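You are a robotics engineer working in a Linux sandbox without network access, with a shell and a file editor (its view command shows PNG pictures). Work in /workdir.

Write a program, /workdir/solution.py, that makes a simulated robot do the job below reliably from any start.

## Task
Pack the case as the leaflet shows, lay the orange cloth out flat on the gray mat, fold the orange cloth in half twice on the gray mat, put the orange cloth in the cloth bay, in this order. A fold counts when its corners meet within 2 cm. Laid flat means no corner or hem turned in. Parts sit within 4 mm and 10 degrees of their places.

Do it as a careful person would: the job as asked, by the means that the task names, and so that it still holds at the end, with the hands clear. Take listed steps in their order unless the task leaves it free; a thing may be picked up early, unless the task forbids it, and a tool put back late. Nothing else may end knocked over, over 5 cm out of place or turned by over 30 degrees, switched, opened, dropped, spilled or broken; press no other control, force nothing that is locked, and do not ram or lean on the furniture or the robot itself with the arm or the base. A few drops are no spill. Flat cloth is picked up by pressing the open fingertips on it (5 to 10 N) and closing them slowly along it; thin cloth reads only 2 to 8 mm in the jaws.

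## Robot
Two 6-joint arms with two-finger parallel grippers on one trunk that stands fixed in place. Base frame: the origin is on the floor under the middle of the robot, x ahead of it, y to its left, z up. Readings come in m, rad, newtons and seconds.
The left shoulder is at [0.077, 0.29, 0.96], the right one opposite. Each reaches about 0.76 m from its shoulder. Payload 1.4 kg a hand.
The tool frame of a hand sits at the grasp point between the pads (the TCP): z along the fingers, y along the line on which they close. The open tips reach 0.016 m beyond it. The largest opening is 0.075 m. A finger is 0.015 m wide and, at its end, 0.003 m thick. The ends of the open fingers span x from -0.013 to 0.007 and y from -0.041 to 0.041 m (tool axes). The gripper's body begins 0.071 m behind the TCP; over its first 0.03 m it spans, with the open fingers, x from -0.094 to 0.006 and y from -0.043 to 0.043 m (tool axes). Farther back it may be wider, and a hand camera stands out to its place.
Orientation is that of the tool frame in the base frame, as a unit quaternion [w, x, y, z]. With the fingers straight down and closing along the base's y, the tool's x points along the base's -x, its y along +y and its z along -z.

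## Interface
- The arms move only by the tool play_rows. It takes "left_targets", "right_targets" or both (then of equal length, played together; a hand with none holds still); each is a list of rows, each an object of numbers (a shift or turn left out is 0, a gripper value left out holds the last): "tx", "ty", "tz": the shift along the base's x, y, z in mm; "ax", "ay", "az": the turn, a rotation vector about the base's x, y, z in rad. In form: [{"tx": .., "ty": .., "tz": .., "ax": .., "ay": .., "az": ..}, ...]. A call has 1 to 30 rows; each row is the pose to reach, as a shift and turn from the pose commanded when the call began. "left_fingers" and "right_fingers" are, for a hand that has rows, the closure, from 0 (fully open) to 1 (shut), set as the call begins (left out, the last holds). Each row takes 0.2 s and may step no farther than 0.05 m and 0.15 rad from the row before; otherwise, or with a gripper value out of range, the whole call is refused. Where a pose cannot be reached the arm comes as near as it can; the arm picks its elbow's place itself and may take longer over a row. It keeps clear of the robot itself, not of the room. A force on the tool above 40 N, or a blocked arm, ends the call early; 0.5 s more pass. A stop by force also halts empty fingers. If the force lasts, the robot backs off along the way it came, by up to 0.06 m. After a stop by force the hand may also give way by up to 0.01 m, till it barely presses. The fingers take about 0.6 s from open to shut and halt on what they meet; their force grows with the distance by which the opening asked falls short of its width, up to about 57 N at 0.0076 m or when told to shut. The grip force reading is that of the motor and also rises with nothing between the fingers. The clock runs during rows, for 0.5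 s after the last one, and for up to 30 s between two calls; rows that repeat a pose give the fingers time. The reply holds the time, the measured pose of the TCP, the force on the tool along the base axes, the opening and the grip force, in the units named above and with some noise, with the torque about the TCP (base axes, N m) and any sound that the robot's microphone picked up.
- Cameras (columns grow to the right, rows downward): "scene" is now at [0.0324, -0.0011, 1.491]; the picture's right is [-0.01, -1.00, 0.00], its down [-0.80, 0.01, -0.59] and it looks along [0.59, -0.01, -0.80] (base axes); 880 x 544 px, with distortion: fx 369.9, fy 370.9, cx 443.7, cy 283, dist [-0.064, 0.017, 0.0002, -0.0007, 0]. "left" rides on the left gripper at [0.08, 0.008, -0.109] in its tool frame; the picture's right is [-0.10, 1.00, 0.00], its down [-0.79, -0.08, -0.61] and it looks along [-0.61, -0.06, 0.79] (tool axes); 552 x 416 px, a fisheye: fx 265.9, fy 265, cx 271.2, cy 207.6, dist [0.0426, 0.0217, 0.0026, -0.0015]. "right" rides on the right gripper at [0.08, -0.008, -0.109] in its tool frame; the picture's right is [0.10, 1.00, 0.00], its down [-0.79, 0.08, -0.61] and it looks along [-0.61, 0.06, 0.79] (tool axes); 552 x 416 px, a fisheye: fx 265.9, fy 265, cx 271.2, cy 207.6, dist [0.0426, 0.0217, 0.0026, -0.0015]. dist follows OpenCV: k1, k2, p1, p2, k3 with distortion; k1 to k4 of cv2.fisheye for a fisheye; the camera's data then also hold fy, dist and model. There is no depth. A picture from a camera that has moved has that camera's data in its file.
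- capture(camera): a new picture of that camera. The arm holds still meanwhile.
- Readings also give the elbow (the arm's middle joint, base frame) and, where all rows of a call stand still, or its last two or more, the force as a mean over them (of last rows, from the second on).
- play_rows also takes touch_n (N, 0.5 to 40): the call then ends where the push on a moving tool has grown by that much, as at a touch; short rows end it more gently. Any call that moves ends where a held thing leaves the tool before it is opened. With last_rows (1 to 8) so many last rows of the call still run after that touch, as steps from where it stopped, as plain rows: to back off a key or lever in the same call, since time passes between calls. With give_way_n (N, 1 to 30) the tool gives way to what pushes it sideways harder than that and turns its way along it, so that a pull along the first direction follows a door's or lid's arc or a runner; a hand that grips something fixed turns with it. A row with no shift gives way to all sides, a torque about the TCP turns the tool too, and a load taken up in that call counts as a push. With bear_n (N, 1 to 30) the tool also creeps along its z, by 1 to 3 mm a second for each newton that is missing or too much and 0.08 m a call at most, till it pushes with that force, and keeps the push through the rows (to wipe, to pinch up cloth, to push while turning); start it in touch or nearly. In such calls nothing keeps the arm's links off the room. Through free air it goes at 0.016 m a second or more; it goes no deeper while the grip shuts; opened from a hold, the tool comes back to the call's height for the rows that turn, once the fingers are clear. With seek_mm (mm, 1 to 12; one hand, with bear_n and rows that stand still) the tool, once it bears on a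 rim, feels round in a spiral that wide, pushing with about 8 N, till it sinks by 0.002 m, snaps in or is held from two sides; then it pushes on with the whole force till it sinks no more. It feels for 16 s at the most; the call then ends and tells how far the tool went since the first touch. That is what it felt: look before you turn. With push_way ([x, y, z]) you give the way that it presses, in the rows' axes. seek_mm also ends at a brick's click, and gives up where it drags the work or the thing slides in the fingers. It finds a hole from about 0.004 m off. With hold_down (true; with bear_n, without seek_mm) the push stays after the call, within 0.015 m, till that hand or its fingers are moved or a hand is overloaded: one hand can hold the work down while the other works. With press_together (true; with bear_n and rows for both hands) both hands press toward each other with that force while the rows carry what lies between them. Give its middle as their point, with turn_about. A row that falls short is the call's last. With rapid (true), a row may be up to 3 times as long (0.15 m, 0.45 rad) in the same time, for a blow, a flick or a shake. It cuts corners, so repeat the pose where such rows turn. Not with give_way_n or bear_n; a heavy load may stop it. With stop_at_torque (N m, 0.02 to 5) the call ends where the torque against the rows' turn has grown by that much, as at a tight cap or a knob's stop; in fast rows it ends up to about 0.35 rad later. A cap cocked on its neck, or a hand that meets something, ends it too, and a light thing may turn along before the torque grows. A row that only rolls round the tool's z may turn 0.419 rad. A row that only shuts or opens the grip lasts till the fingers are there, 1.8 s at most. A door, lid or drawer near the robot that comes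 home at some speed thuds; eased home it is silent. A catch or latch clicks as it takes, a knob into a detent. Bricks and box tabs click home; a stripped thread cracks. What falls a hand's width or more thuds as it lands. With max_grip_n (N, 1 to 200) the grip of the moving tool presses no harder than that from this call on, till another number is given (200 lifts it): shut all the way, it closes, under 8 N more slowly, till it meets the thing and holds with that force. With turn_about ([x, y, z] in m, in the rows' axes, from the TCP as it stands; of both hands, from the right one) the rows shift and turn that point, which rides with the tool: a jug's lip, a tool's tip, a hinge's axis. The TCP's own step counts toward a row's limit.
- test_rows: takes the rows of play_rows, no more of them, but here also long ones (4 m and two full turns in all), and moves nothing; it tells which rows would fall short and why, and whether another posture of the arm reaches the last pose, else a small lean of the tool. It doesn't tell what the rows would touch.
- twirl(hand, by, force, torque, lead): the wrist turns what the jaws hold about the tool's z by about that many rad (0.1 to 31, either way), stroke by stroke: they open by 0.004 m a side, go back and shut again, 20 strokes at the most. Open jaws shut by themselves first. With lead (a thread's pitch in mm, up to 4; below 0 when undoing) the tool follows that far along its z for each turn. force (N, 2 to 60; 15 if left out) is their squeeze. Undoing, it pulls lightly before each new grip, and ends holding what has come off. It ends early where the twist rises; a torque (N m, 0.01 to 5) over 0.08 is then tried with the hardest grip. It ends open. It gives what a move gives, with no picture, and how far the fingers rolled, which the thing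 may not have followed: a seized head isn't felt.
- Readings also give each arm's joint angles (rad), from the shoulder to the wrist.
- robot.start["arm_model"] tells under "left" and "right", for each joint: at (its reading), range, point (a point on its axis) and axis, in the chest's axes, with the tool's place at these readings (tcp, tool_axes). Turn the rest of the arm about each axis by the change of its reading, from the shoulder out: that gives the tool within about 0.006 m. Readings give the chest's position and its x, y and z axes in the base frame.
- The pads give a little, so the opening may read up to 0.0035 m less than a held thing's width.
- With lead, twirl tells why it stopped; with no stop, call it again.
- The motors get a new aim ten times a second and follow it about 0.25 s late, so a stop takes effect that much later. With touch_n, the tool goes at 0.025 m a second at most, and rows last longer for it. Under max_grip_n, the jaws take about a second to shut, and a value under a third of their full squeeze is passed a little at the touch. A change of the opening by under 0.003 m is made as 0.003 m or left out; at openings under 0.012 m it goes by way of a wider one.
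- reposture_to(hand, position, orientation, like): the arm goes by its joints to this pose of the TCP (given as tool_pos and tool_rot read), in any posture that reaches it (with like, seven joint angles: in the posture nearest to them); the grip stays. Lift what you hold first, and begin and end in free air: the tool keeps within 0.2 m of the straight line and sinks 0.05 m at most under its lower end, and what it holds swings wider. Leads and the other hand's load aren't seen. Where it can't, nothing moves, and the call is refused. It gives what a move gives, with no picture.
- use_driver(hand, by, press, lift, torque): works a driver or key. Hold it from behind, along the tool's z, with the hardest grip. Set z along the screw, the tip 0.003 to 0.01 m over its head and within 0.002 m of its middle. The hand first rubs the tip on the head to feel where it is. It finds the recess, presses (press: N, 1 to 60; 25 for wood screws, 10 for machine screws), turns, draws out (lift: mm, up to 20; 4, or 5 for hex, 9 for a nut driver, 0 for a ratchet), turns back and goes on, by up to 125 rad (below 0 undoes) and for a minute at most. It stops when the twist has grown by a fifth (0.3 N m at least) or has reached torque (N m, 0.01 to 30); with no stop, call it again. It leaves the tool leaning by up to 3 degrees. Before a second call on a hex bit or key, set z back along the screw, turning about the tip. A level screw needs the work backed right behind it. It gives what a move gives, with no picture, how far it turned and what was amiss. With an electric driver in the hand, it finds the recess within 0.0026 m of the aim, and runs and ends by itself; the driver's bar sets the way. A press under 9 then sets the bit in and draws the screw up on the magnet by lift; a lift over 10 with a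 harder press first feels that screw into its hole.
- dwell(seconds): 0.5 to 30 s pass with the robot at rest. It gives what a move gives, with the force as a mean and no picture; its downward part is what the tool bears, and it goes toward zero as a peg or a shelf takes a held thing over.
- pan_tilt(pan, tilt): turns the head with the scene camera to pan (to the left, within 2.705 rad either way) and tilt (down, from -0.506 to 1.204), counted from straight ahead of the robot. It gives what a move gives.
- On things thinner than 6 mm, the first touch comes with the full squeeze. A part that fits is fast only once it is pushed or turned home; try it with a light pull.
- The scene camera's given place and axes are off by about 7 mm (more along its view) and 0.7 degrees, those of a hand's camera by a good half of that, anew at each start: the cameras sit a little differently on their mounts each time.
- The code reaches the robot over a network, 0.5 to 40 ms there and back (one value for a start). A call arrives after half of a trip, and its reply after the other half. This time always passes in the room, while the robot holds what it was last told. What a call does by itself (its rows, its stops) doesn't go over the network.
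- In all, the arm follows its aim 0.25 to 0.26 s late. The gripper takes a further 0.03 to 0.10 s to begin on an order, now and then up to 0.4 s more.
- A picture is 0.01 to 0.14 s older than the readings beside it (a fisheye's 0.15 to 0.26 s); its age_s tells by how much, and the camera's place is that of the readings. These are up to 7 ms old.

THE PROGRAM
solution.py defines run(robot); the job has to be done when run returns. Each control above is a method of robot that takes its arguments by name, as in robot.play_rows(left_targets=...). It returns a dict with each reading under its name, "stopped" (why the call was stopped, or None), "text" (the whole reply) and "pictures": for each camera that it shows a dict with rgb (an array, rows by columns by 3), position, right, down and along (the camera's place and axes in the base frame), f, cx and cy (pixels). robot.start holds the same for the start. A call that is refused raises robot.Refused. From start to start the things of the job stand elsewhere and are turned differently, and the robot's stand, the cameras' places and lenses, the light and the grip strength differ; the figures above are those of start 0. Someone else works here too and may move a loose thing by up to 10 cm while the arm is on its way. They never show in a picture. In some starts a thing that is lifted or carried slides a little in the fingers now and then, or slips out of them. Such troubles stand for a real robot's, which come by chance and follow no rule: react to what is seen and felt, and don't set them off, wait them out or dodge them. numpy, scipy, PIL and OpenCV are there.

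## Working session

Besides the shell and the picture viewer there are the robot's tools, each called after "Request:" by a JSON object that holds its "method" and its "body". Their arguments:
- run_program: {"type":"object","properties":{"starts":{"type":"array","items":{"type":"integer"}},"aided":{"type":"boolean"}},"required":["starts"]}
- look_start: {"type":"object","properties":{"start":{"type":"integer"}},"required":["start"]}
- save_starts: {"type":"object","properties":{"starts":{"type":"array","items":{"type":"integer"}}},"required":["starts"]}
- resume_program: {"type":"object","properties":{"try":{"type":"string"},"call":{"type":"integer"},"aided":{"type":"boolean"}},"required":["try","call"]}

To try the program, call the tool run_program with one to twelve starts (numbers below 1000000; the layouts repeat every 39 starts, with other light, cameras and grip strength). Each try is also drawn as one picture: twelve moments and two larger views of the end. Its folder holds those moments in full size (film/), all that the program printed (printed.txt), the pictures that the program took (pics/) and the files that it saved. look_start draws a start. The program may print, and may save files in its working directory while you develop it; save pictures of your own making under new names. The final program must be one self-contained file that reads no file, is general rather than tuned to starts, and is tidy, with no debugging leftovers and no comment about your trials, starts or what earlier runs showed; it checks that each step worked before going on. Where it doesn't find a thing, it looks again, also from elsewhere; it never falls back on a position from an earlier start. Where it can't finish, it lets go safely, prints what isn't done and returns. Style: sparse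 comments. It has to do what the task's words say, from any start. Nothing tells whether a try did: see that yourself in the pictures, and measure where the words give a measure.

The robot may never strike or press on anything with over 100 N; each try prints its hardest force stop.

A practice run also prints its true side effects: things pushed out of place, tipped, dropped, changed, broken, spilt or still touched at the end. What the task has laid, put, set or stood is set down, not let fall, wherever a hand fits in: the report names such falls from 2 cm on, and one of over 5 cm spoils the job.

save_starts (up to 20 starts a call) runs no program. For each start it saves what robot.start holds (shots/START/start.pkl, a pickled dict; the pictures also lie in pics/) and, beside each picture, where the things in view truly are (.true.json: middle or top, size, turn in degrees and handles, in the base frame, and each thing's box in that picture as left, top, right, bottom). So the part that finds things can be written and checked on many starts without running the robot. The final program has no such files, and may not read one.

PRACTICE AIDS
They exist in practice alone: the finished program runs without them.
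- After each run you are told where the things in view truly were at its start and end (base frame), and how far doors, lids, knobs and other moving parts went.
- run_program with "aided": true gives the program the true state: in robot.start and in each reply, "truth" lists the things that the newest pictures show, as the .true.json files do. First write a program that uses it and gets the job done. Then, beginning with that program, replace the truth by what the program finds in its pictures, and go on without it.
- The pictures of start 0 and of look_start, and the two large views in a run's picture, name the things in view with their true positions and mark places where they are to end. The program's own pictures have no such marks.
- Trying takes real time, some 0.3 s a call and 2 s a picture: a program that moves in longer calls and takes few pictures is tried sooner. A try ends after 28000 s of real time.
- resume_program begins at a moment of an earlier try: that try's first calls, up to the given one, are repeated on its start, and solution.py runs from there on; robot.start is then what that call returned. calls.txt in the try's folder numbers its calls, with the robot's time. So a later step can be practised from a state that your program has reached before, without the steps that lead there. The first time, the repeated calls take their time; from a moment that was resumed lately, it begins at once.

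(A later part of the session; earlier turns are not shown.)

```bash
cd /workdir; cat src/l_fold.py
```

```text
STEPS = 40
DOUBLING = np.array([(-0.02, 0, 0.22), (0.04, 0, 0.188), (0.1, 0, 0.158), (0.144, 0, 0.125), (0.137, 0, 0.099),
                     (0.107, 0, 0.079), (0.062, 0, 0.052), (0.022, 0, 0.021), (0.016, 0, 0.002)])
DRAWING = np.array([(0.012, 0.195, 0.005), (0.012, 0.16, 0.045), (0.012, 0.12, 0.055), (0.005, 0.04, 0.045),
                    (0, -0.02, 0.018), (0, -0.048, 0.005)])
STOW_J, STOW_H, FOLD_J, FOLD_H, TRAIL, OVER = 0.03, 0.005, 0.04, 0.0009, 0.7, 0.022
HALVED, QUARTERED = vec(0.129, 0.27, 0.129, 0.264), vec(0.137, 0.13, 0.132, 0.132)


def is_folded(outline, sides):
    """Whether the outline has these sides; layers whose corners miss each other by 2 cm make one of them 1 cm longer."""
    quad = outline.quad()
    return bool(quad and np.all(np.abs(sides_of(quad) - sides) < 0.012)
                and abs(outline.area / (sides[0] * sides[1]) - 1) < 0.09 and outline.on_mat(0.012))


class Folder:
    """Folds the flat cloth twice and puts it in its bay. A quad's corners count from the near right one."""

    def __init__(self, hands):
        self.hands, self.rig, self.room = hands, hands.rig, hands.room
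        self.bay = apply(hands.site.poses["case"], vec(*BAY, BAY_Z))

    def halving(self, quad):
        """Both hands lift the cloth by its near hem, trail its far half on the mat and come back over that."""
        grips = {self.rig.left: Grip(quad[3], True), self.rig.right: Grip(quad[0], False)}
        x, y, _ = self.hands.mat
        middle = vec(max(0.305, x - 0.135), np.clip(0.07, y - 0.05, y + 0.045), TABLE_Z)
        routes, turns = {}, {}
        for arm, grip in grips.items():
            hem = middle + (0, arm.side * (SIDE / 2 - FROM_SIDE - 0.003), 0.002)
            routes[arm] = [*curve(grip.point, hem - (0.04, 0, 0), 0.245, RISING), *(hem + DOUBLING)]
            turns[arm] = np.minimum(np.arange(len(routes[arm])) / 4, 1) * wrap(-arm.side * np.pi / 2 - heading_of(grip.along))
        return Handling(self.room, routes, {arm: heading_of(grip.into) for arm, grip in grips.items()}, turns,
                        slides={arm: vec(-0.02, 0, 0) for arm in grips}, slack=0.2)

    def misses(self, fold):
        """How far each hand's landing is from where the corner under it is seen to lie."""
        corners, misses = Outline(self.rig.scene(), self.hands.site).corners, {}
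        true_cloth(self.rig, 'trailed')  # DEV
        for arm, route in fold.routes.items():
            expected = route[-1] + (-DOUBLING[-1, 0], arm.side * FROM_SIDE, 0)
            seen = [(corner.point - expected) * (1, 1, 0) for corner in corners
                    if corner.inward @ vec(1, -arm.side, 0) > 1.2 and norm(corner.point - expected) < 0.06]
            if seen:
                misses[arm] = min(seen, key=norm)
        log('   misses', {a.name: (m[:2] * 1000).round().tolist() for a, m in misses.items()})  # DEV
        left, right = (misses.get(arm, sum(misses.values(), np.zeros(3))) for arm in fold.arms)
        excess = vec(0, max(left[1] - right[1] - 0.005, 0) / 2, 0)
        return dict(zip(fold.arms, (left - excess, right + excess)))

    def halve(self, fold):
        hands, turn = self.hands, fold.count - 5
        hands.pinch(fold)
        hands.carry(fold, 1, 5, 0.03)
        peek(hands, 'hanging')  # DEV
        hands.carry(fold, 6, turn, 0.03)
        fold.shift(self.misses(fold))
        hands.carry(fold, turn + 1, step=0.015)
        peek(hands, 'arrived')  # DEV
        hands.open_out(fold, -1, {arm: vec(-1, 0, 0) for arm in fold.arms})
        hands.withdraw(fold)

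    @staticmethod
    def across(quad, right, left):
        """Points of the right and the left side, this far from their near corners."""
        near_right, far_right, far_left, near_left = (corner.point for corner in quad)
        return near_right + right * unit(far_right - near_right), near_left + left * unit(far_left - near_left)

    def quartering(self, quad):
        """The left hand takes both layers of the right side over to the left one, with its fingertips trailing."""
        arm, (start, end) = self.rig.left, self.across(quad, 0.061, 0.063)
        into = unit(end - start)
        route = curve(start + (FOLD_J - 0.004) * into, end - (FOLD_J - OVER) * into + 0.008 * UP, 0.095, TURNING)
        fold = Handling(self.room, {arm: route}, {arm: heading_of(into)}, slides={arm: 0.05 * into + 0.004 * UP},
                        opening=FOLD_J, slack=0.15, dips=np.outer((0, 0, 0.2, 0.5, 0.8, 1, 1, 1), TRAIL * into))
        fold.into, fold.corner = into, quad[0].point + 0.025 * quad[0].inward
        return fold

    def quarter(self, fold):
        hands = self.hands
        hands.plough(fold, FOLD_H)
        hands.carry(fold, 1, 4, 0.02)
        steps = np.arange(-0.012, 0.012, 0.001)
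        if orange_in(self.rig.scene(), hands.site, fold.corner[0] + steps, fold.corner[1] + steps, TABLE_Z)[0].mean() > 0.5:
            self.rig.play(self.rig.lines(fold.poses([3, 2, 1, 0]), 0.02))
            hands.open_out(fold, 0, {self.rig.left: -fold.into})
            hands.withdraw(fold, 0)
            raise Setback("the lower layer stayed behind")
        true_cloth(self.rig, 'top')  # DEV
        hands.carry(fold, 5, step=0.02)
        peek(hands, 'arrived')  # DEV
        hands.sweep(fold)
        hands.withdraw(fold)

    def stowing(self, quad):
        """The right hand takes the stack by its last crease and draws it over the case's wall, so that it never hangs."""
        arm, (crease, hems) = self.rig.right, self.across(quad, 0.066, 0.05)
        into = unit(quad[3].point + quad[2].point - quad[1].point - quad[0].point)
        grip = crease + (STOW_J - 0.005) * into
        route = [grip, grip + 0.014 * UP, *apply(self.hands.site.poses["case"], DRAWING + (*BAY, BAY_Z))]
        turns = np.clip(np.arange(len(route)) - 1, 0, 1) * wrap(np.pi / 2 - heading_of(into))
        stow = Handling(self.room, {arm: route}, {arm: heading_of(into)}, {arm: turns}, opening=STOW_J, slack=0.2)
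        stow.into, stow.corner = into, hems - 0.032 * into
        return stow

    def stow(self, stow):
        hands = self.hands
        hands.plough(stow, STOW_H, stow.corner)
        hands.carry(stow, step=0.02)
        peek(hands, 'arrived')  # DEV
        hands.open_out(stow, -1, {self.rig.right: vec(0, -1, 0)})
        hands.withdraw(stow)

    def stowed(self):
        """Whether the folded cloth lies inside its bay."""
        self.rig.park([self.rig.right])
        self.rig.face(self.bay)
        outline = Outline(self.rig.scene(), self.hands.site, BAY_Z + 0.004)
        true_cloth(self.rig, 'bay')  # DEV
        if outline.area < 0.2 * SIDE ** 2:
            return False
        own = apply(inverse(self.hands.site.poses["case"]), outline.rim)[:, :2] - BAY
        log('in bay', outline.area / SIDE ** 2, own.min(0), own.max(0), sides_of(q) if (q := outline.quad()) else '')  # DEV
        return bool(np.all(np.abs(own) < BAY_HALF + 0.004))


class ClothJob:
    """Takes the cloth from a heap to its bay; each step is chosen by how the cloth is seen to lie."""

    def __init__(self, rig, bodies):
        self.hands = Hands(rig, bodies)
        self.spreader, self.folder = Spreader(self.hands), Folder(self.hands)
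        self.folds = 0

    def step(self):
        """Tells whether the cloth is stowed."""
        outline, folder, folds = self.hands.survey(), self.folder, self.folds
        quad = outline.quad()
        if folds == 2 and is_folded(outline, QUARTERED) and (stow := folder.stowing(quad)).feasible:
            checkpoint('f2', self.hands.rig)  # DEV
            inspect(self.hands, quad)  # DEV
            folder.stow(stow)
            return folder.stowed()
        if folds and is_folded(outline, HALVED) and (fold := folder.quartering(quad)).feasible:
            checkpoint('f1', self.hands.rig)  # DEV
            self.folds = 2
            folder.quarter(fold)
            return False
        self.folds = 0
        if folds and outline.area < 0.7 * SIDE ** 2:
            log('BADFOLD', folds)  # DEV
            print("The fold is not true; starting over.")
            self.spreader.lays = 0
            self.spreader.begin([corner.point for corner in quad[1:3]] if quad else (), 4.0)
            if outline.area < 0.4 * SIDE ** 2:
                self.spreader.fetch(outline, quad[3:] if quad else [])
                return False
        ready = is_flat(outline) and (fold := folder.halving(quad)).feasible
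        if self.spreader.smooth(outline, not ready):
            return False
        if ready:
            checkpoint('flat', self.hands.rig)  # DEV
            self.folds = 1
            folder.halve(fold)
        elif not self.spreader.brush(outline):
            self.spreader.rearrange(outline)
        return False

    def do(self):
        hands, setbacks = self.hands, 0
        hands.stand_by(hands.arms)
        for _ in range(STEPS):
            _now[0] - T0[0] > LIMIT and DEVSTOP()  # DEV
            try:
                if self.step():
                    return
                setbacks = 0
            except (Setback, Unfinished) as setback:
                log('SETBACK', setback)  # DEV
                print("Trying again:", setback)
                hands.clear()
                if (setbacks := setbacks + 1) > 7:
                    break
        raise Unfinished("the cloth is not folded and stowed")
```

```bash
cd /workdir; cat src/j_cloth.py src/i_outline.py
```

```text
SIDE, FROM_HEM, FROM_SIDE, EMPTY, FRICTION, PUSH, FORCE = 0.265, 0.023, 0.012, 0.0006, 0.9, 2.0, 7.0


def curve(start, end, height, shape):
    """Points from the start to the end, by rows of the share of the way and the share of the height."""
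    runs, heights = np.array(shape, float).T
    return start + np.outer(runs, end - start) + np.outer(heights * height, UP)


RISING = ((0, 0), (0, 0.12), (0.1, 0.4), (0.3, 0.7), (0.6, 0.95), (1, 1))
TRAILING = ((0, 1), (0, 0.91), (0.17, 0.82), (0.35, 0.71), (0.57, 0.53), (0.8, 0.32), (1.07, 0.11), (1.06, 0.08), (1, 0))
OVERTURNING = (*TRAILING[:6], (0.88, 0.24), (0.8, 0.15), (0.66, 0.06), (0.6, 0))
TURNING = ((0, 0), (0.08, 0.25), (0.24, 0.62), (0.42, 0.94), (0.58, 1), (0.74, 0.72), (0.9, 0.3), (1, 0))


class Grip:
    """Where to pinch a corner so that the ridge in the fingers runs along its hem to the next corner, or the last."""

    def __init__(self, corner, onward):
        self.along = unit(corner.inward + (1 if onward else -1) * np.cross(corner.inward, UP))
        self.into = unit(corner.inward - (1 if onward else -1) * np.cross(corner.inward, UP))
        self.point = corner.point + FROM_HEM * self.into + FROM_SIDE * self.along


class Hands:
    """Both hands' ways with the cloth."""

    def __init__(self, rig, bodies):
        guard = np.mgrid[0.176:0.177, -0.44:0.441:0.011, TABLE_Z:0.87:0.012].reshape(3, -1).T
        self.rig, self.site, self.room = rig, rig.site, Room(rig.site, [guard, *bodies])
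        self.arms = (rig.left, rig.right)
        self.mat = rig.site.poses["mat"][:3, 3] + TABLE_Z * UP
        self.outline, self.wary = None, True

    def stand_by(self, arms):
        """Sends the hands to the sides of the mat, where their cameras look at it."""
        grid = np.array(list(itertools.product((-0.9, -0.6, -0.3, 0, 0.3, 0.6, 0.9), (-0.3, -0.15, 0, 0.2), ROLLS)))
        cost = np.sum(((grid - (0, -0.3, 0)) / (0.6, 0.25, 0.7)) ** 2, 1)
        posts = [Stances(arm, vec(min(self.mat[0], 0.38), self.mat[1] + 0.02 + 0.32 * arm.side, 1.01),
                         grid - (arm.side * np.pi / 2, 0, 0), cost) for arm in arms]
        if goals := {post.arm: post.T[0] for post in posts if norm(post.arm.at - post.T[0, :3, 3]) > 0.03}:
            self.rig.go(goals, OPEN)

    def survey(self):
        """The cloth's outline; unless it lies on the mat, with the arms out of the way and from more than one side."""
        self.rig.face(self.mat - (0, 0.06, 0))
        self.outline = Outline(self.rig.scene(), self.site)
        for aside in (-0.3, 0.15):
            if not self.outline.on_mat(0.05):
                self.rig.park(self.arms)
                self.rig.face(self.mat + (0, aside, 0))
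                self.outline = max(self.outline, Outline(self.rig.scene(), self.site), key=lambda outline: outline.area)
        self.truth = true_cloth(self.rig)  # DEV
        log('area %.3f' % (self.outline.area / SIDE ** 2), ' '.join('%s(%d,%d a%d f%.1f)' % ('x' if self.truth is None or self.truth[0] is None or (d := np.linalg.norm((self.truth[0] - c.point)[:, :2], axis=1)).min() > 0.01 else d.argmin(), *(c.point - self.mat)[:2] * 1000, np.degrees(c.angle), c.flaw) for c in self.outline.corners), (sides_of(q) * 1000).astype(int) if (q := self.outline.quad()) else '')  # DEV
        return self.outline

    def look_from_the_sides(self):
        self.stand_by(self.arms)
        self.outline.compare([Outline(self.rig.look(arm), self.site) for arm in self.arms])
        log('parallax', [int(c.parallax * 1000) for c in self.outline.corners])  # DEV

    @staticmethod
    def check(stopped):
        if stopped:
            raise Setback(stopped)

    def bear(self, handling, k, steps, opening=None, push=0.0):
        """Presses down near one of the points, by steps of a shift for each hand and a force."""
        self.rig.play({arm: [pressing(arm, handling.pose(arm, k, shifts.get(arm, 0) - 0.002 * UP), push - newtons * UP)
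                             for shifts, newtons in steps] for arm in handling.arms}, opening, free=False)

    def glide(self, routes, newtons):
        """Slides the pressing fingers through their poses, pushing ahead by what friction holds them back."""
        counts, paths = np.max([self.rig.counts(poses, 0.009) for poses in routes.values()], 0), {}
        for arm, poses in routes.items():
            rows = [(nudged(T, share * gap(T, on)), unit(gap(T, on)[:3])) for T, on, count in zip(poses, poses[1:], counts)
                    for share in np.arange(1, count + 1) / count]
            paths[arm] = [pressing(arm, shifted(T, -0.002 * UP), newtons * (FRICTION * way - UP))
                          for T, way in rows + [rows[-1], rows[-1], (poses[-1], 0.0)]]
        self.rig.play(paths, free=False)
        for a, poses in routes.items(): log('  slid', a.name, (gap(poses[0], a.T)[:3] * 1000).round(), (gap(poses[0], poses[-1])[:3] * 1000).round(), a.force)  # DEV

    def slide(self, handling, k, shifts, newtons=3.0):
        self.glide({arm: [handling.pose(arm, k), handling.pose(arm, k, shift)] for arm, shift in shifts.items()}, newtons)
        handling.shift(shifts)

    def come_down(self, handling):
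        """Goes down to the first points, unless the cloth no longer lies there as it was seen."""
        rig, arms = self.rig, handling.arms
        self.check(not handling.feasible and "the cloth is out of reach")
        log('press', [(a.name, ((handling.routes[a][0] - self.mat) * 1000).astype(int)[:2].tolist(), handling.angles[a][0].round(2).tolist(), handling.angles[a][-1].round(2).tolist()) for a in arms], 'cost', handling.cost)  # DEV
        if idle := [arm for arm in self.arms if arm not in arms and arm.at[0] > 0.15]:
            rig.park(idle)
        self.check(rig.go(handling.above(self.room, 0, 0.17, 0.06), {arm: handling.opening * (arm not in handling.helpers) for arm in arms}))
        self.check(rig.play(rig.lines({arm: [T] for arm, T in handling.above(self.room, 0, 0.09).items()}, 0.03, 1)))
        change = max(self.outline.mismatch(rig.look(arm), handling.routes[arm][0], 0.05) for arm in arms)
        log('  change', change)  # DEV
        self.wary = not self.wary or change < 0.3
        self.check(not self.wary and "the cloth was moved")
        self.check(rig.play(rig.lines({arm: [handling.pose(arm, 0, height * UP) for height in (0.03, 0.012, 0.005)]
                                       for arm in arms}, 0.03, 1)))

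    def press(self, handling, newtons):
        self.come_down(handling)
        self.bear(handling, 0, [({}, newtons * share) for share in (0, 0.5, 1, 1)])
        for a in handling.arms: log('  pressed', a.name, 'miss', (gap(handling.pose(a, 0), a.T) * 1000).round(1)[:3], 'F', a.force)  # DEV
        peek(self, 'pressed', handling.arms)  # DEV

    def pinch(self, handling):
        """Takes up a ridge of the top layer."""
        self.press(handling, 7.0)
        self.bear(handling, 0, [({}, 7.0)], 0.0)
        self.test_grip(handling, {})

    def plough(self, handling, thickness, pinned=None):
        """Takes up all the layers at a side: the outer finger, skimming the mat, closes on the inner one at the first point.

        If a point is to be pinned, the other hand bears on it meanwhile, so that the layers don't slide on each other."""
        arm, wide, inward = handling.arms[0], handling.opening, handling.into
        self.check(not handling.feasible and "the cloth is out of reach")
        openings = np.r_[np.linspace(wide, 0.0125, round((wide - 0.0125) / 0.009) + 1), 0]
        stance = handling.angles[arm][0]
        rolls = lowering(stance[0], -inward) * thickness / np.maximum(openings - 0.0015, 0.012)
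        stance[2] = rolls[0]
        if pinned is not None:
            handling.assist(self.room, next(other for other in self.arms if other is not arm), pinned)
        handling.shift({arm: -wide / 2 * inward})
        self.press(handling, FORCE)
        own = handling.only(arm)
        for opening, stance[2] in zip(openings[1:], rolls[1:]):
            self.bear(own, 0, [({arm: (wide - opening) / 2 * inward}, FORCE)], opening, PUSH * inward)
            peek(self, 'closing', handling.arms)  # DEV
        handling.shift({arm: wide / 2 * inward})
        for helper in handling.helpers:
            peek(self, 'held', handling.arms)  # DEV
            self.withdraw(handling.only(helper))
        handling.arms = [arm]
        self.test_grip(handling, {arm: -inward})

    def test_grip(self, handling, outward):
        self.rig.play(self.rig.lines(handling.poses([0], 0.001 * UP), rest=1), free=False)
        for a in handling.arms: log('  shut', a.name, a.width, a.squeeze)  # DEV
        peek(self, 'shut', handling.arms)  # DEV
        if any(arm.width < EMPTY for arm in handling.arms):
            self.open_out(handling, 0, outward)
            self.withdraw(handling, 0)
            raise Setback("the cloth was not pinched")

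    def carry(self, handling, first=1, last=None, step=0.025):
        """Follows the routes; after a stop, from the next point on."""
        last = handling.count - 1 if last is None else last
        self.check(not handling.feasible and "the way is out of reach")
        for _ in range(3):
            stopped = self.rig.play(self.rig.lines(handling.poses(range(first, last + 1)), step, 1))
            for a in handling.arms: log('  carried', a.name, a.width, a.squeeze, 'miss', (gap(handling.pose(a, last), a.T) * 1000).round(1)[:3], 'F', a.force)  # DEV
            if not stopped:
                return
            nearest = np.argmin(sum(np.linalg.norm(handling.routes[arm] - arm.at, axis=1) for arm in handling.arms))
            first = int(np.clip(nearest + 1, first, last))
        raise Setback(stopped)

    def land(self, handling, k, newtons):
        """Presses down on what lies under one of the points."""
        for arm in handling.arms:
            point, roll = handling.routes[arm][k], handling.angles[arm][k, 2]
            handling.shift({arm: (self.site.floor(point) + arm.width / 2 * abs(np.sin(roll)) - point[2]) * UP})
        self.bear(handling, k, [({}, 0), ({}, newtons)])

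    def open_out(self, handling, k, outward, newtons=3.0):
        """Bears down and opens so that the outer fingers alone move, which draws the ridges flat."""
        self.land(handling, k, newtons)
        shifts = {arm: way * handling.opening / 2 for arm, way in outward.items()}
        for share in (0.5, 1):
            self.bear(handling, k, [({arm: shift * share for arm, shift in shifts.items()}, newtons)], handling.opening * share)
        handling.shift(shifts)
        peek(self, 'opened', handling.arms)  # DEV

    def sweep(self, handling):
        """Lets go of a hem that was turned over, stands the fingers up around its flap and strokes that out."""
        (arm,), rig = handling.arms, self.rig
        ahead, rolled = unit(handling.slides[arm] * (1, 1, 0)), handling.pose(arm, -1)
        aside = rolled[:3, 1] * np.sign(rolled[2, 1]) * (abs(rolled[2, 1]) > 0.2)
        for opening in (0.012, 0.024):
            rig.play(rig.lines({arm: [shifted(rolled, opening / 2 * aside)]}), opening, free=False)
        peek(self, 'let go', handling.arms)  # DEV
        handling.angles[arm][-1, 2] = 0.0
        rig.play(rig.lines({arm: [handling.pose(arm, -1, 0.004 * ahead * norm(aside) + 0.001 * UP)]}, rest=1), free=False)
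        peek(self, 'upright', handling.arms)  # DEV
        handling.shift(handling.slides)
        self.carry(handling, handling.count - 1, step=0.01)
        peek(self, 'swept', handling.arms)  # DEV

    def withdraw(self, handling, k=-1):
        rig, arms = self.rig, handling.arms
        near, far = handling.above(self.room, k, 0.09), handling.above(self.room, k, 0.17, 0.06)
        rig.play(rig.lines({arm: [handling.pose(arm, k, 0.03 * UP), near[arm], far[arm]] for arm in arms}))
        self.stand_by(arms)

    def clear(self):
        """From wherever they stand, the hands set down what they hold and go back."""
        rig = self.rig
        if holding := [arm for arm in self.arms if EMPTY < arm.width < 0.009]:
            with contextlib.suppress(Unfinished):
                rig.play(rig.lines({arm: [shifted(arm.T, min(self.site.floor(arm.at) + 0.035 - arm.at[2], 0) * UP)]
                                    for arm in holding}))
            rig.hold(holding, JAWS)
        for arm in self.arms:
            for height in (0.03, 0.06, 0.06):
                with contextlib.suppress(Unfinished):
                    if arm.at[2] < 0.9:
                        rig.move(arm, [shifted(arm.T, height * (UP + 0.3 * unit((arm.base - arm.at) * (arm.at[0] > 0.3))))])
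        self.stand_by(self.arms)


def line_through(points):
    """The middle of some points, the way in which they run from first to last, and how far they stray from it."""
    middle = points.mean(0)
    _, spreads, axes = np.linalg.svd(points - middle, full_matrices=False)
    return middle, axes[0] * np.sign(axes[0] @ (points[-1] - points[0])), spreads[1] / np.sqrt(len(points))


def crossing(first, second):
    steps = np.linalg.lstsq(np.c_[first[1], -second[1]], second[0] - first[0], rcond=None)[0]
    return first[0] + steps[0] * first[1]


class Corner:
    """A point of an outline, with the straight sides that meet there; flaw is low for a corner of the hem."""

    def __init__(self, rim, index, steps=np.arange(6, 34)):
        self.index, self.tip, self.parallax = index, rim[index], 0.0
        lines = [line_through(rim.take(index + way * steps, 0, mode="wrap")) for way in (-1, 1)]
        self.sides = [line[1] for line in lines]
        self.inward = unit(sum(self.sides))
        self.angle = float(np.arccos(np.clip(self.sides[0] @ self.sides[1], -1, 1)))
        self.apex = crossing(*lines)
        self.blunt = norm(self.apex - self.tip)
        self.point = self.apex if self.blunt < 0.006 else self.tip
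        self.flaw = abs(self.angle - np.pi / 2) / 0.35 + max(self.blunt - 0.003, 0) / 0.004 + sum(
            line[2] for line in lines) / 0.002

    @property
    def doubt(self):
        return min(self.flaw, 6.0) + max(self.parallax - 0.007, 0) / 0.005


def orange_in(view, site, xs, ys, z):
    """Which points of a level plane the view shows as cloth, and which it shows at all."""
    shade, seen = from_above(view, shades(view, site), z, xs, ys)
    orange = seen & (shade[..., 1] > 0.33) & (shade[..., 2] < 0.1 - 0.6 * shade[..., 1])
    orange = cv2.morphologyEx(orange.astype(np.uint8), cv2.MORPH_OPEN, np.ones((3, 3)))
    return cv2.morphologyEx(orange, cv2.MORPH_CLOSE, np.ones((5, 5))) > 0, seen


def polygon_area(points):
    return float(np.sum(np.cross(points, np.roll(points, -1, 0))[:, 2]) / 2)


class Outline:
    """The cloth's rim on a level plane, as a view shows it: points a millimetre apart, anticlockwise."""

    def __init__(self, view, site, z=TABLE_Z):
        middle = site.poses["mat"][:3, 3]
        self.xs, self.ys = middle[0] + np.arange(-0.26, 0.3, 0.001), middle[1] + np.arange(-0.56, 0.44, 0.001)
        self.site, self.z = site, z
        self.orange, seen = orange_in(view, site, self.xs, self.ys, z + 0.001)
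        self.free = ndimage.minimum_filter(seen, 25, mode="constant")
        found = max(cv2.findContours(self.orange.astype(np.uint8), cv2.RETR_EXTERNAL, cv2.CHAIN_APPROX_NONE)[0],
                    key=cv2.contourArea, default=np.zeros((1, 1, 2), np.int32))
        self.area, self.corners, self.rim = cv2.contourArea(found) * 1e-6, [], np.zeros((1, 3))
        if self.area < 0.002:
            return
        cells = found[:, 0, ::-1]
        rim = np.c_[self.xs[cells[:, 0]], self.ys[cells[:, 1]], np.full(len(cells), z)]
        rim = ndimage.gaussian_filter1d(rim, 1.0, 0, mode="wrap")
        rim = np.vstack([rim, rim[:1]])[::1 if polygon_area(rim) > 0 else -1]
        along = np.r_[0, np.cumsum(np.linalg.norm(np.diff(rim, axis=0), axis=1))]
        self.rim = np.column_stack([np.interp(np.arange(0, along[-1], 0.001), along, rim[:, k]) for k in range(3)])
        self.middle = self.rim.mean(0)  # DEV
        back, on = (unit(np.roll(self.rim, way * 16, 0) - self.rim) for way in (1, -1))
        sharp = np.where(np.cross(on, back)[:, 2] > 0, dot(back, on), -1)
        peaks = (sharp == ndimage.maximum_filter1d(sharp, 25, mode="wrap")) & (sharp > -0.8)
        self.corners = [Corner(self.rim, index) for index in np.flatnonzero(peaks & self.free[self._cells(self.rim)])]

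    def compare(self, others):
        """Notes how far each corner lies from its like in the other outlines; that grows with its height."""
        for corner in self.corners:
            corner.parallax = min([min([norm(corner.tip - like.tip) for like in other.corners
                                        if like.inward @ corner.inward > 0.6] + [0.025])
                                   for other in others if other.free[self._cells(corner.tip)]], default=0.012)

    def _cells(self, points):
        cells = np.round((points[..., :2] - (self.xs[0], self.ys[0])) / 0.001).astype(int)
        return np.clip(cells[..., 0], 0, len(self.xs) - 1), np.clip(cells[..., 1], 0, len(self.ys) - 1)

    def mismatch(self, view, point, reach):
        """The share of the plane near a point in which another view differs: there the cloth is raised, or has moved."""
        steps = np.arange(-reach, reach + 0.0005, 0.001)
        orange, seen = orange_in(view, self.site, point[0] + steps, point[1] + steps, self.z + 0.001)
        near = np.dstack(np.meshgrid(steps, steps, indexing="ij"))
        seen &= np.linalg.norm(near, axis=2) < reach
        return float(np.mean((orange != self.orange[self._cells(near + point[:2])])[seen])) if seen.mean() > 0.4 else 0.0

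    def on_mat(self, margin):
        return bool(self.site.within("mat", self.rim, MAT_HALF + margin).all())

    def thickest(self):
        """Points well inside the cloth, the farthest from its rim first."""
        depth = ndimage.distance_transform_edt(self.orange)[::10, ::10]
        cells = np.argwhere(depth > 12)
        cells = 10 * cells[np.argsort(-depth[depth > 12])]
        points = np.c_[self.xs[cells[:, 0]], self.ys[cells[:, 1]], np.full(len(cells), self.z)]
        return points[apart(points, 0.035, 6)] if len(points) else points

    def ears(self):
        """Where a cloth that lies open has a corner turned in: the middle of each crease, with the hems that point beyond it."""
        box, ears = cv2.boxPoints(cv2.minAreaRect(np.float32(self.rim[:, :2]))), []
        for way in box - box.mean(0) if self.area > max(0.6 * SIDE ** 2, 0.84 * cv2.contourArea(box)) else ():
            ear = Corner(self.rim, np.argmax(self.rim[:, :2] @ way), np.arange(45, 100))
            ear = Corner(self.rim, np.argmin(np.linalg.norm(self.rim - ear.apex, axis=1)), np.arange(45, 100))
            if (0.006 < (ear.tip - ear.apex) @ ear.inward < 0.05 and abs(ear.angle - np.pi / 2) < 0.45
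                    and not any(corner.flaw < 2 and norm(corner.tip - ear.tip) < 0.025 for corner in self.corners)):
                ears.append(ear)
        return ears

    def along(self, first, second):
        """How far it is along the rim from one corner on to another."""
        return (second.index - first.index) % len(self.rim) / 1000

    def quad(self):
        """The four corners that span the most, anticlockwise from the near right one; None unless they span the whole."""
        corners = max(itertools.combinations(self.corners, 4), default=None,
                      key=lambda four: polygon_area(np.array([corner.point for corner in four])))
        if corners is None or abs(polygon_area(np.array([corner.point for corner in corners])) / self.area - 1) > 0.12:
            return None
        first = int(np.argmin([corner.point[0] + corner.point[1] for corner in corners]))
        return corners[first:] + corners[:first]


def sides_of(quad):
    """The lengths of the right, far, left and near sides."""
    return np.array([norm(quad[k - 3].point - quad[k].point) for k in range(4)])
```

```bash
cd /workdir; cat src/k_spread.py src/m_main.py devtail.py
```

```text
SPAN = SIDE - 2 * FROM_SIDE - 0.01
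SQUARE = SIDE / 2 * np.array([(-1, -1, 0), (1, -1, 0), (1, 1, 0), (-1, 1, 0)])


class Spreader:
    """Lays the cloth out flat on the mat."""

    def __init__(self, hands):
        self.hands, self.rig, self.room = hands, hands.rig, hands.room
        x, y = hands.mat[0], np.clip(0.065, hands.mat[1] - 0.045, hands.mat[1] + 0.05)
        near = max(0.26, x - 0.145)
        self.courses = {1: (vec(min(x + 0.19, near + 0.3), y, TABLE_Z), vec(near, y, TABLE_Z)),
                        -1: (vec(max(0.2, x - 0.21), y, TABLE_Z), vec(min(x + 0.125, 0.51), y, TABLE_Z))}
        nearest = np.clip(x - 0.15, 0.235, 0.28) + SIDE / 2
        self.bounds = (vec(nearest, max(y - 0.015, hands.mat[1] - 0.045), TABLE_Z),
                       vec(nearest + 0.008, min(y + 0.015, hands.mat[1] + 0.055), TABLE_Z))
        self.chance = np.random.default_rng(0)
        self.tucks = self.lays = 0
        self.begin()

    def begin(self, shunned=(), doubt=0.0, drawn=None):
        """Notes that the cloth lies anew: at which points not to take it next, and which corner was drawn into reach."""
        self.shunned, self.doubt, self.drawn, self.brushed, self.pulls = shunned, doubt, drawn, [], 0

    def dragging(self, grip, goal, partner):
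        """One hand presses on a corner and slides it over the table, till its hem points to another place."""
        shares = np.linspace(0, 1, 4)
        turns = shares * wrap(heading_of(partner - goal) - heading_of(grip.along))
        route = np.linspace(grip.point + 0.005 * (grip.along - grip.into), goal, 4)
        return min((Handling(self.room, {arm: route}, {arm: heading_of(route[1] - arm.base) - turns[-1] / 2 + np.pi / 2},
                             {arm: turns}, opening=0.014, slack=0.6, rolls=(0,)) for arm in self.hands.arms),
                   key=lambda handling: handling.cost)

    def drag(self, handling):
        self.hands.press(handling, 4.0)
        self.hands.glide(handling.poses(range(handling.count)), 4.0)
        self.begin(drawn=handling.drawn)
        self.hands.withdraw(handling)

    def lifting(self, left, right, over):
        """Both hands take a corner each and lift the cloth, to lay it with the same face up at these corners or turned over."""
        grips = dict(zip(self.hands.arms, (left, right)))
        ahead = vec(np.sign(np.cross(left.along, left.into)[2]), 0, 0)
        span = min(norm(left.point - right.point), SPAN - 0.012)
        start, end = self.courses[-ahead[0] if over else ahead[0]]
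        way = curve(start, end, SIDE - 0.002, OVERTURNING if over else TRAILING)
        routes, turns = {}, {}
        for arm, grip in grips.items():
            beside = vec(0, arm.side * span / 2, 0)
            routes[arm] = [*curve(grip.point, 0.7 * start + 0.3 * end + beside, SIDE * 1.04, RISING),
                           0.4 * start + 0.6 * end + beside + 0.12 * UP, way[-1] + beside + (0, 0.01 * arm.side, 0) - 0.015 * ahead]
            turns[arm] = vec(0, 0, 0.25, 0.6, 0.9, 1, 1, 1) * wrap(-arm.side * np.pi / 2 - heading_of(grip.along))
        handling = Handling(self.room, routes, {arm: heading_of(grip.into) for arm, grip in grips.items()}, turns, slack=0.3)
        handling.ahead, handling.way, handling.over = ahead, way, over
        return handling

    def stretch(self, handling):
        """Moves the hands apart till the hem hangs straight, or the cloth holds them back; returns their span."""
        rig, (left, right) = self.rig, handling.arms
        span = norm(handling.routes[left][5] - handling.routes[right][5])
        for wider in np.linspace(span, SPAN, 2 + int((SPAN - span) / 0.014))[1:]:
            poses = {arm: handling.pose(arm, 5, (0, arm.side * (wider - span) / 2, 0)) for arm in handling.arms}
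            stopped = rig.play(rig.lines({arm: [T] for arm, T in poses.items()}, rest=1), free=False)
            behind = sum(arm.side * (apply(poses[arm], NIB) - apply(arm.T, NIB))[1] for arm in handling.arms)
            if stopped or behind > 0.009 or min(left.width, right.width) < EMPTY:
                log('   stretch', wider, 'behind', behind, left.width, right.width)  # DEV
                return wider - behind
        return SPAN

    def lay(self, lift):
        hands, arms = self.hands, lift.arms
        hands.pinch(lift)
        hands.carry(lift, 1, 5, 0.03)
        span = max(self.stretch(lift), 0.21)
        peek(hands, 'hanging')  # DEV
        routes, rest = {}, {}
        for arm in arms:
            beside = vec(0, arm.side * (span / 2 - 0.001), 0.002)
            routes[arm] = [lift.routes[arm][5] * (1, 0, 1) + (0, lift.way[0, 1] + beside[1], 0), *(lift.way + beside)]
            rest[arm] = np.full(len(routes[arm]), lift.angles[arm][0, 0] + lift.turns[arm][5] - lift.angles[arm][5, 0])
        down = Handling(self.room, routes, turns=rest, held={arm: lift.angles[arm][5] for arm in arms},
                        slides={arm: -0.022 * lift.ahead for arm in arms})
        log('down', down.cost, [down.angles[a][[1, -1]].round(2).tolist() for a in down.arms] if np.isfinite(down.cost) else '')  # DEV
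        hands.carry(down, 1, 1)
        hands.carry(down, 2, step=0.04)
        peek(hands, 'landed')  # DEV
        hands.open_out(down, -1, {arm: -lift.ahead for arm in arms})
        hands.slide(down, -1, {arm: -0.003 * lift.ahead + (0, 0.004 * arm.side, 0) for arm in arms})
        self.begin([route[-1] + 0.06 * lift.ahead * lift.over for route in down.routes.values()], 4.0 if lift.over else 1.0)
        self.lays += 1
        hands.withdraw(down)

    def fetching(self, arm, point, into):
        """One hand lifts the cloth at a point and trails it across the mat."""
        middle, ahead = vec(min(self.hands.mat[0], 0.38), self.hands.mat[1], TABLE_Z + 0.002), vec(0, arm.side, 0)
        start, end = middle - 0.09 * ahead, middle + 0.15 * ahead
        route = [*curve(vec(*point[:2], self.hands.site.floor(point)), start, 0.28, RISING), *curve(start, end, 0.28, TRAILING)[3:]]
        turns = np.clip(np.arange(len(route)) / 4 - 0.25, 0, 1) * wrap(heading_of(-ahead) - heading_of(into))
        return Handling(self.room, {arm: route}, {arm: heading_of(into)}, {arm: turns}, slides={arm: 0.015 * ahead})

    def fetch(self, outline, corners):
        """Shakes the cloth up, or brings it back to the mat: by the first of these corners in reach, else by its middle."""
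        holds = [(grip.point, grip.into) for corner in corners for grip in (Grip(corner, True), Grip(corner, False))]
        for point, into in holds + [(point, towards(turn)) for point in outline.thickest() for turn in (0, np.pi / 2)]:
            fetch = min((self.fetching(arm, point, into) for arm in self.hands.arms), key=lambda handling: handling.cost)
            if fetch.feasible:
                log('DO fetch', fetch.cost)  # DEV
                self.hands.pinch(fetch)
                self.hands.carry(fetch, step=0.03)
                self.hands.open_out(fetch, -1, {arm: unit(slide) for arm, slide in fetch.slides.items()})
                self.begin(drawn=((0, 1), fetch.routes[fetch.arms[0]][-1]))
                self.hands.withdraw(fetch)
                return
        raise Setback("the cloth is not seen or out of reach")

    def brush(self, outline):
        """Strokes outward over a corner that may be turned in on top; tells whether there was one."""
        for ear in outline.ears():
            route = np.array([ear.tip + (ear.blunt + 0.018) * ear.inward, ear.apex - 0.005 * ear.inward]) + 0.003 * UP
            if all(norm(ear.apex - point) > 0.08 for point in self.brushed):
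                self.brushed.append(ear.apex)
                stroke = min((Handling(self.room, {arm: route}, {arm: heading_of(ear.inward)}, opening=0.0, slack=0.6, rolls=(0,))
                              for arm in self.hands.arms), key=lambda handling: handling.cost)
                log('BRUSH', (ear.apex - self.hands.mat)[:2], ear.blunt, stroke.cost)  # DEV
                if stroke.feasible:
                    self.hands.come_down(stroke)
                    self.hands.carry(stroke, 0, step=0.012)
                    self.hands.withdraw(stroke)
                    return True
        return False

    def misses(self, quad):
        """The way from each corner to its place in the nearest square that lies on the mat and in easy reach."""
        points = np.array([corner.point for corner in quad])
        own = points - points.mean(0)
        turn = np.arctan2(np.cross(SQUARE, own)[:, 2].sum(), dot(SQUARE, own).sum())
        return np.clip(points.mean(0), *self.bounds) + SQUARE @ rot_z(np.clip(turn, -0.05, 0.05)).T - points

    def smoothing(self, pulls):
        """Both hands press on a corner each and slide it by a shift."""
        options = []
        for arms in (self.hands.arms, self.hands.arms[::-1]):
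            chosen = {arm: pulls[arms.index(arm)] for arm in self.hands.arms}
            points = {arm: corner.point + 0.018 * corner.inward for arm, (corner, _) in chosen.items()}
            options.append(Handling(self.room, {arm: [point] for arm, point in points.items()},
                                    {arm: heading_of(point - arm.base) + np.pi / 2 for arm, point in points.items()},
                                    slides={arm: shift for arm, (_, shift) in chosen.items()}, opening=0.012, slack=1.5))
        log('   smoothing', [round(h.cost, 1) for h in options])  # DEV
        return min(options, key=lambda handling: handling.cost)

    def smooth(self, outline, needed):
        """Draws the side that gains the most by it taut and toward its place; tells whether any was worth it."""
        quad = outline.quad()
        if (not quad or self.pulls > 5 or outline.area < 0.78 * SIDE ** 2 or sides_of(quad).min() < SIDE - 0.05
                or any(corner.flaw > 3 for corner in quad)):
            return False
        misses, options = self.misses(quad), []
        for k in range(4):
            along = unit(quad[k].point - quad[k - 1].point)
            outward, shifts = np.cross(along, UP), misses[[k - 1, k]]
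            gain = (shifts[1] - shifts[0]) @ along + 0.5 * np.maximum(shifts @ outward - 0.004, 0).sum()
            shifts = shifts - np.outer(np.minimum(shifts @ outward, 0), outward) + np.outer((-0.0015, 0.0015), along)
            options.append((gain, list(zip((quad[k - 1], quad[k]), shifts))))
        log('gains', [int(g * 1000) for g, _ in options], (misses[:, :2] * 1000).astype(int).tolist())  # DEV
        for gain, pulls in sorted(options, key=lambda option: -option[0]):
            if gain > (0.003 if needed else 0.009 + 0.0015 * self.pulls) and (handling := self.smoothing(pulls)).feasible:
                self.pulls += 1
                self.hands.press(handling, 3.0)
                self.hands.slide(handling, 0, handling.slides)
                self.hands.withdraw(handling)
                return True
        return False

    def pairs(self, outline):
        """Pairs of corners that may be the ends of one hem, the likeliest first, each with its doubt."""
        ranked = [(pair[0].doubt + pair[1].doubt + abs(outline.along(*pair) - 0.25) / 0.035
                   + self.doubt * sum(norm(corner.point - point) < 0.05 for point in self.shunned for corner in pair)
                   - (4 if self.drawn and any(norm(pair[k].point - self.drawn[1]) < 0.05 for k in self.drawn[0]) else 0)
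                   + self.chance.uniform(0, max(self.lays - 1, 0)), *pair)
                  for pair in itertools.permutations(outline.corners, 2)
                  if 0.07 < norm(pair[0].point - pair[1].point) < 1.45 * SIDE]
        return sorted(ranked, key=lambda pair: pair[0])

    def rearrange(self, outline):
        """Lifts and lays the cloth by its likeliest hem, or first draws that hem within reach of both hands.

        A corner that stays turned in after that lies underneath with a set crease; turning the cloth over brings it up."""
        self.hands.look_from_the_sides()
        self.tucks = self.tucks + 1 if outline.ears() else 0
        over = self.tucks > 0 and self.tucks % 2 == 0
        best, pairs = (np.inf, None), self.pairs(outline)[:4]
        log('pairs', [(round(float(d), 1), outline.corners.index(a), outline.corners.index(b)) for d, a, b in pairs])  # DEV
        for doubt, first, second in pairs:
            if doubt >= best[0]:
                break
            grips = Grip(first, True), Grip(second, False)
            lift = min(self.lifting(*grips, over), self.lifting(*grips[::-1], over), key=lambda handling: handling.cost)
            log('  lift', lift.cost)  # DEV
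            options = [(doubt + 0.1 * lift.cost, self.lay, lift)]
            if lift.cost > 4 and outline.area < 0.6 * SIDE ** 2:
                k = int(np.argmin([grip.point[1] for grip in grips]))
                left = grips[1 - k].point
                goal = vec(np.clip(left[0] + 0.06, 0.3, 0.43), max(min(left[1] - 0.22, 0.02), self.hands.mat[1] - 0.16), TABLE_Z)
                if norm(goal - grips[k].point) > 0.05:
                    drag = self.dragging(grips[k], goal, left)
                    drag.drawn = (k,), goal
                    options.append((doubt + (1.2 if self.drawn else 0.4) + 0.02 * drag.cost, self.drag, drag))
            best = min(best, *options, key=lambda option: option[0])
        if best[1] is None:
            self.fetch(outline, sorted(outline.corners, key=lambda corner: corner.doubt + self.chance.uniform(0, 2)))
        else:
            log('DO', best[1].__name__, best[0], 'OVER' * over)  # DEV
            best[1](best[2])


def is_flat(outline):
    quad = outline.quad()
    return bool(quad and outline.area > 0.92 * SIDE ** 2 and sides_of(quad).min() > SIDE - 0.017
                and all(corner.flaw < 2 for corner in quad) and outline.on_mat(0.006))


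def run(robot):
    rig, packer, job = Rig(robot), None, None
    try:
        views = rig.calibrate()
        packer = Packer(rig)
        packer.do(views)
        checkpoint('packed', rig)  # DEV
        T0[0] = _now[0]  # DEV
        rig.park([rig.right], OPEN)
        job = ClothJob(rig, [part.body()[::3] for part in packer.parts])
        job.do()
        print("The case is packed and the cloth lies folded in its bay.")
    except (Setback, Unfinished, robot.Refused) as reason:
        log(traceback.format_exc())  # DEV
        loose = [row[0] for step in LEAFLET for row in step] if packer is None else [
            part.name for part in packer.parts if not part.packed]
        print("Stopped: %s. Not done: %sthe cloth." % (reason, "".join("the %s, " % name for name in loose)))
        with contextlib.suppress(Setback, Unfinished, robot.Refused):
            if job:
                job.hands.clear()
            elif packer:
                packer.give_up()

# ---- dev only ----
import pickle, time as _time, traceback, os
_LOG=open('log.txt','w')
_now=[0.0,0]
def log(*a):
    _LOG.write('[%d %.0fs] '%(_now[1],_now[0])+' '.join(np.array2string(x,precision=4,suppress_small=True,max_line_width=250) if isinstance(x,np.ndarray) else ('%.4f'%x if isinstance(x,float) else str(x)) for x in a)+'\n'); _LOG.flush()
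class Tap:
    def __init__(s,robot):
        s.r=robot; s.start=robot.start; s.Refused=robot.Refused; s.rec=[]; s.truth=robot.start.get('truth'); s.hook=None
    def __getattr__(s,n):
        f=getattr(s.r,n)
        def g(**k):
            _now[1]+=1
            r=f(**k); _now[0]=r.get('time',_now[0])
            if r.get('truth'): s.truth=r['truth']
            if r.get('stopped'): log('  STOP',r['stopped'][:250])
            for l in r.get('text','').split('\n'):
                if 'as far as the arm' in l and n!='test_rows': log('  SHORT',l[:200])
            s.rec.append((n,k,r)); return r
        return g
def checkpoint(name,rig,**extra):
    rb=rig.robot; rig.robot=None
    try: pickle.dump((_now[1],dict(site=rig.site.__dict__,fix=rig.scene_fix,arms={n:{k:v for k,v in a.__dict__.items() if k!='chain'} for n,a in rig.arms.items()},start=rb.start0 if 'start0' in rb.__dict__ else rb.start,extra=extra)),open('cp_%s.pkl'%name,'wb'))
    finally: rig.robot=rb
    log('checkpoint',name,'call',_now[1])
def restore(robot,path):
    n,d=pickle.load(open(path,'rb')); now=robot.start; robot.start=d['start']; robot.start0=d['start']; rig=Rig(robot); _now[1]=n
    rig.site=Site.__new__(Site); rig.site.__dict__.update(d['site']); rig.scene_fix=d['fix']
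    for k,a in rig.arms.items():
        a.__dict__.update(d['arms'][k])
        if 'aimed' not in d['arms'][k]: a.rest_at(a.command)
    return rig,d['extra']
_V={}; _look=Rig.look; _scene=Rig.scene
def _keep(rig,v):
    _V[_now[1]]=pack_views([v])[0]; _V['site']=rig.site.__dict__; return v
Rig.look=lambda self,*a,**k:_keep(self,_look(self,*a,**k))
Rig.scene=lambda self,*a,**k:_keep(self,_scene(self,*a,**k))
MAIN=run
def run(robot):
    robot=Tap(robot); t=_time.time()
    try: experiment(robot)
    except DevStop: log("DEVSTOP")
    except Exception:
        log(traceback.format_exc()); print(traceback.format_exc()[-600:])
    finally:
        log('wall',_time.time()-t); pickle.dump((robot.start,robot.rec),open('rec.pkl','wb')); pickle.dump(_V,open('views.pkl','wb'))
def pack_views(views): return [{k:v for k,v in w.__dict__.items() if k not in ('_tones','shades')} for w in views]
def unpack_views(ds):
    out=[]
    for d in ds:
        v=View.__new__(View); v.__dict__.update(d); v._tones={}; v.shades=None; out.append(v)
    return out
START=int(os.path.basename(os.getcwd()).split('start')[-1]) if 'start' in os.path.basename(os.getcwd()) else -1
def quick(robot):
    """calibration from the 008 runs, without the tour"""
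    if not os.path.exists('/workdir/runs/008_start%d/cp_cal.pkl'%START):
        rig=Rig(robot); rig.calibrate(); T0[0]=_now[0]; return rig
    n,d=pickle.load(open('/workdir/runs/008_start%d/cp_cal.pkl'%START,'rb')); rig=Rig(robot)
    rig.site=Site.__new__(Site); rig.site.__dict__.update(d['site']); rig.scene_fix=d['fix']
    for k,a in rig.arms.items():
        for key in ('errors','cov','mount'): setattr(a,key,d['arms'][k][key])
    rig.go({arm: shifted(arm.T, (0, 0, max(0.0, 0.97 - arm.at[2]))) for arm in rig.arms.values()}, OPEN)
    rig.park(rig.arms.values()); rig.face(apply(rig.site.poses['mat'],(0,-0.06,TABLE_Z)))
    return rig
def true_cloth(rig,note=''):
    T=rig.robot.truth; m=[t for t in rig.robot.start.get('truth',T) if t['name']=='gray mat'][0]['top']
    c=[t for t in T if t['name']=='orange cloth']
    if not c: log(note,'cloth not in truth'); return None,None
    c=c[0]; own=np.array(c['own_corners'])-(m[0],m[1],0)
    log(note,'TRUE open',c['lies_open'],'top',c['top_z'],'corners',(own-(0,0,TABLE_Z)).round(3).__mul__(1000).astype(int).tolist())
    D=np.sort(np.linalg.norm(own[:,None]-own,axis=2)[np.triu_indices(4,1)])
    if D[1]<0.06: log(note,'MEET',(D[D<0.1]*1000).round(1))
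    M=rig.site.poses['mat']
    return apply(M,own),apply(M,np.array(c['centre'])-(m[0],m[1],0))
PICS=0
HOOK=None
def peek(H,note,arms=()):
    if PICS and (PICS is True or PICS==1 or note in PICS):
        H.rig.scene(); true_cloth(H.rig,note)
        for a in arms: H.rig.robot.capture(camera=a.name)

class DevStop(Exception): pass
def DEVSTOP(): raise DevStop()
T0=[0.0]; LIMIT=420
def packed_bodies(rig):
    P=Packer(rig); return [p.body(P.goal(p))[::3] for p in P.parts]

def thaw(robot,n):
    """go on from a resumed moment that has no checkpoint"""
    _,d=pickle.load(open('/workdir/runs/008_start%d/cp_cal.pkl'%START,'rb')); robot.start=d['start']; robot.start0=d['start']; rig=Rig(robot); _now[1]=n
    rig.site=Site.__new__(Site); rig.site.__dict__.update(d['site']); rig.scene_fix=d['fix']
    r=robot.dwell(seconds=0.5); T0[0]=_now[0]
    for k,a in rig.arms.items():
        for key in ('errors','cov','mount'): setattr(a,key,d['arms'][k][key])
        a.take(r); a.rest_at(a.read)
    return rig
INSPECT=False
def inspect(H,quad):
    if not INSPECT: return
    rig=H.rig; arm=rig.left; c=quad[3].point
    for yaw,lean,off in ((0,0,(0.02,-0.02)),(-1.2,0,(0.02,-0.03)),(-0.7,-0.3,(0.01,-0.02))):
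        T=nib_poses(c+(*off,0.035),vec(yaw,lean,0))[0]
        if arm.ease(T)<0: log('inspect out of reach',yaw); continue
        rig.go({arm:shifted(T,0.05*UP)},OPEN); rig.move(arm,[T],rest=1); rig.look(arm); log('INSPECT',_now[1],yaw); rig.move(arm,[shifted(T,0.05*UP)])
    H.stand_by([arm])
```

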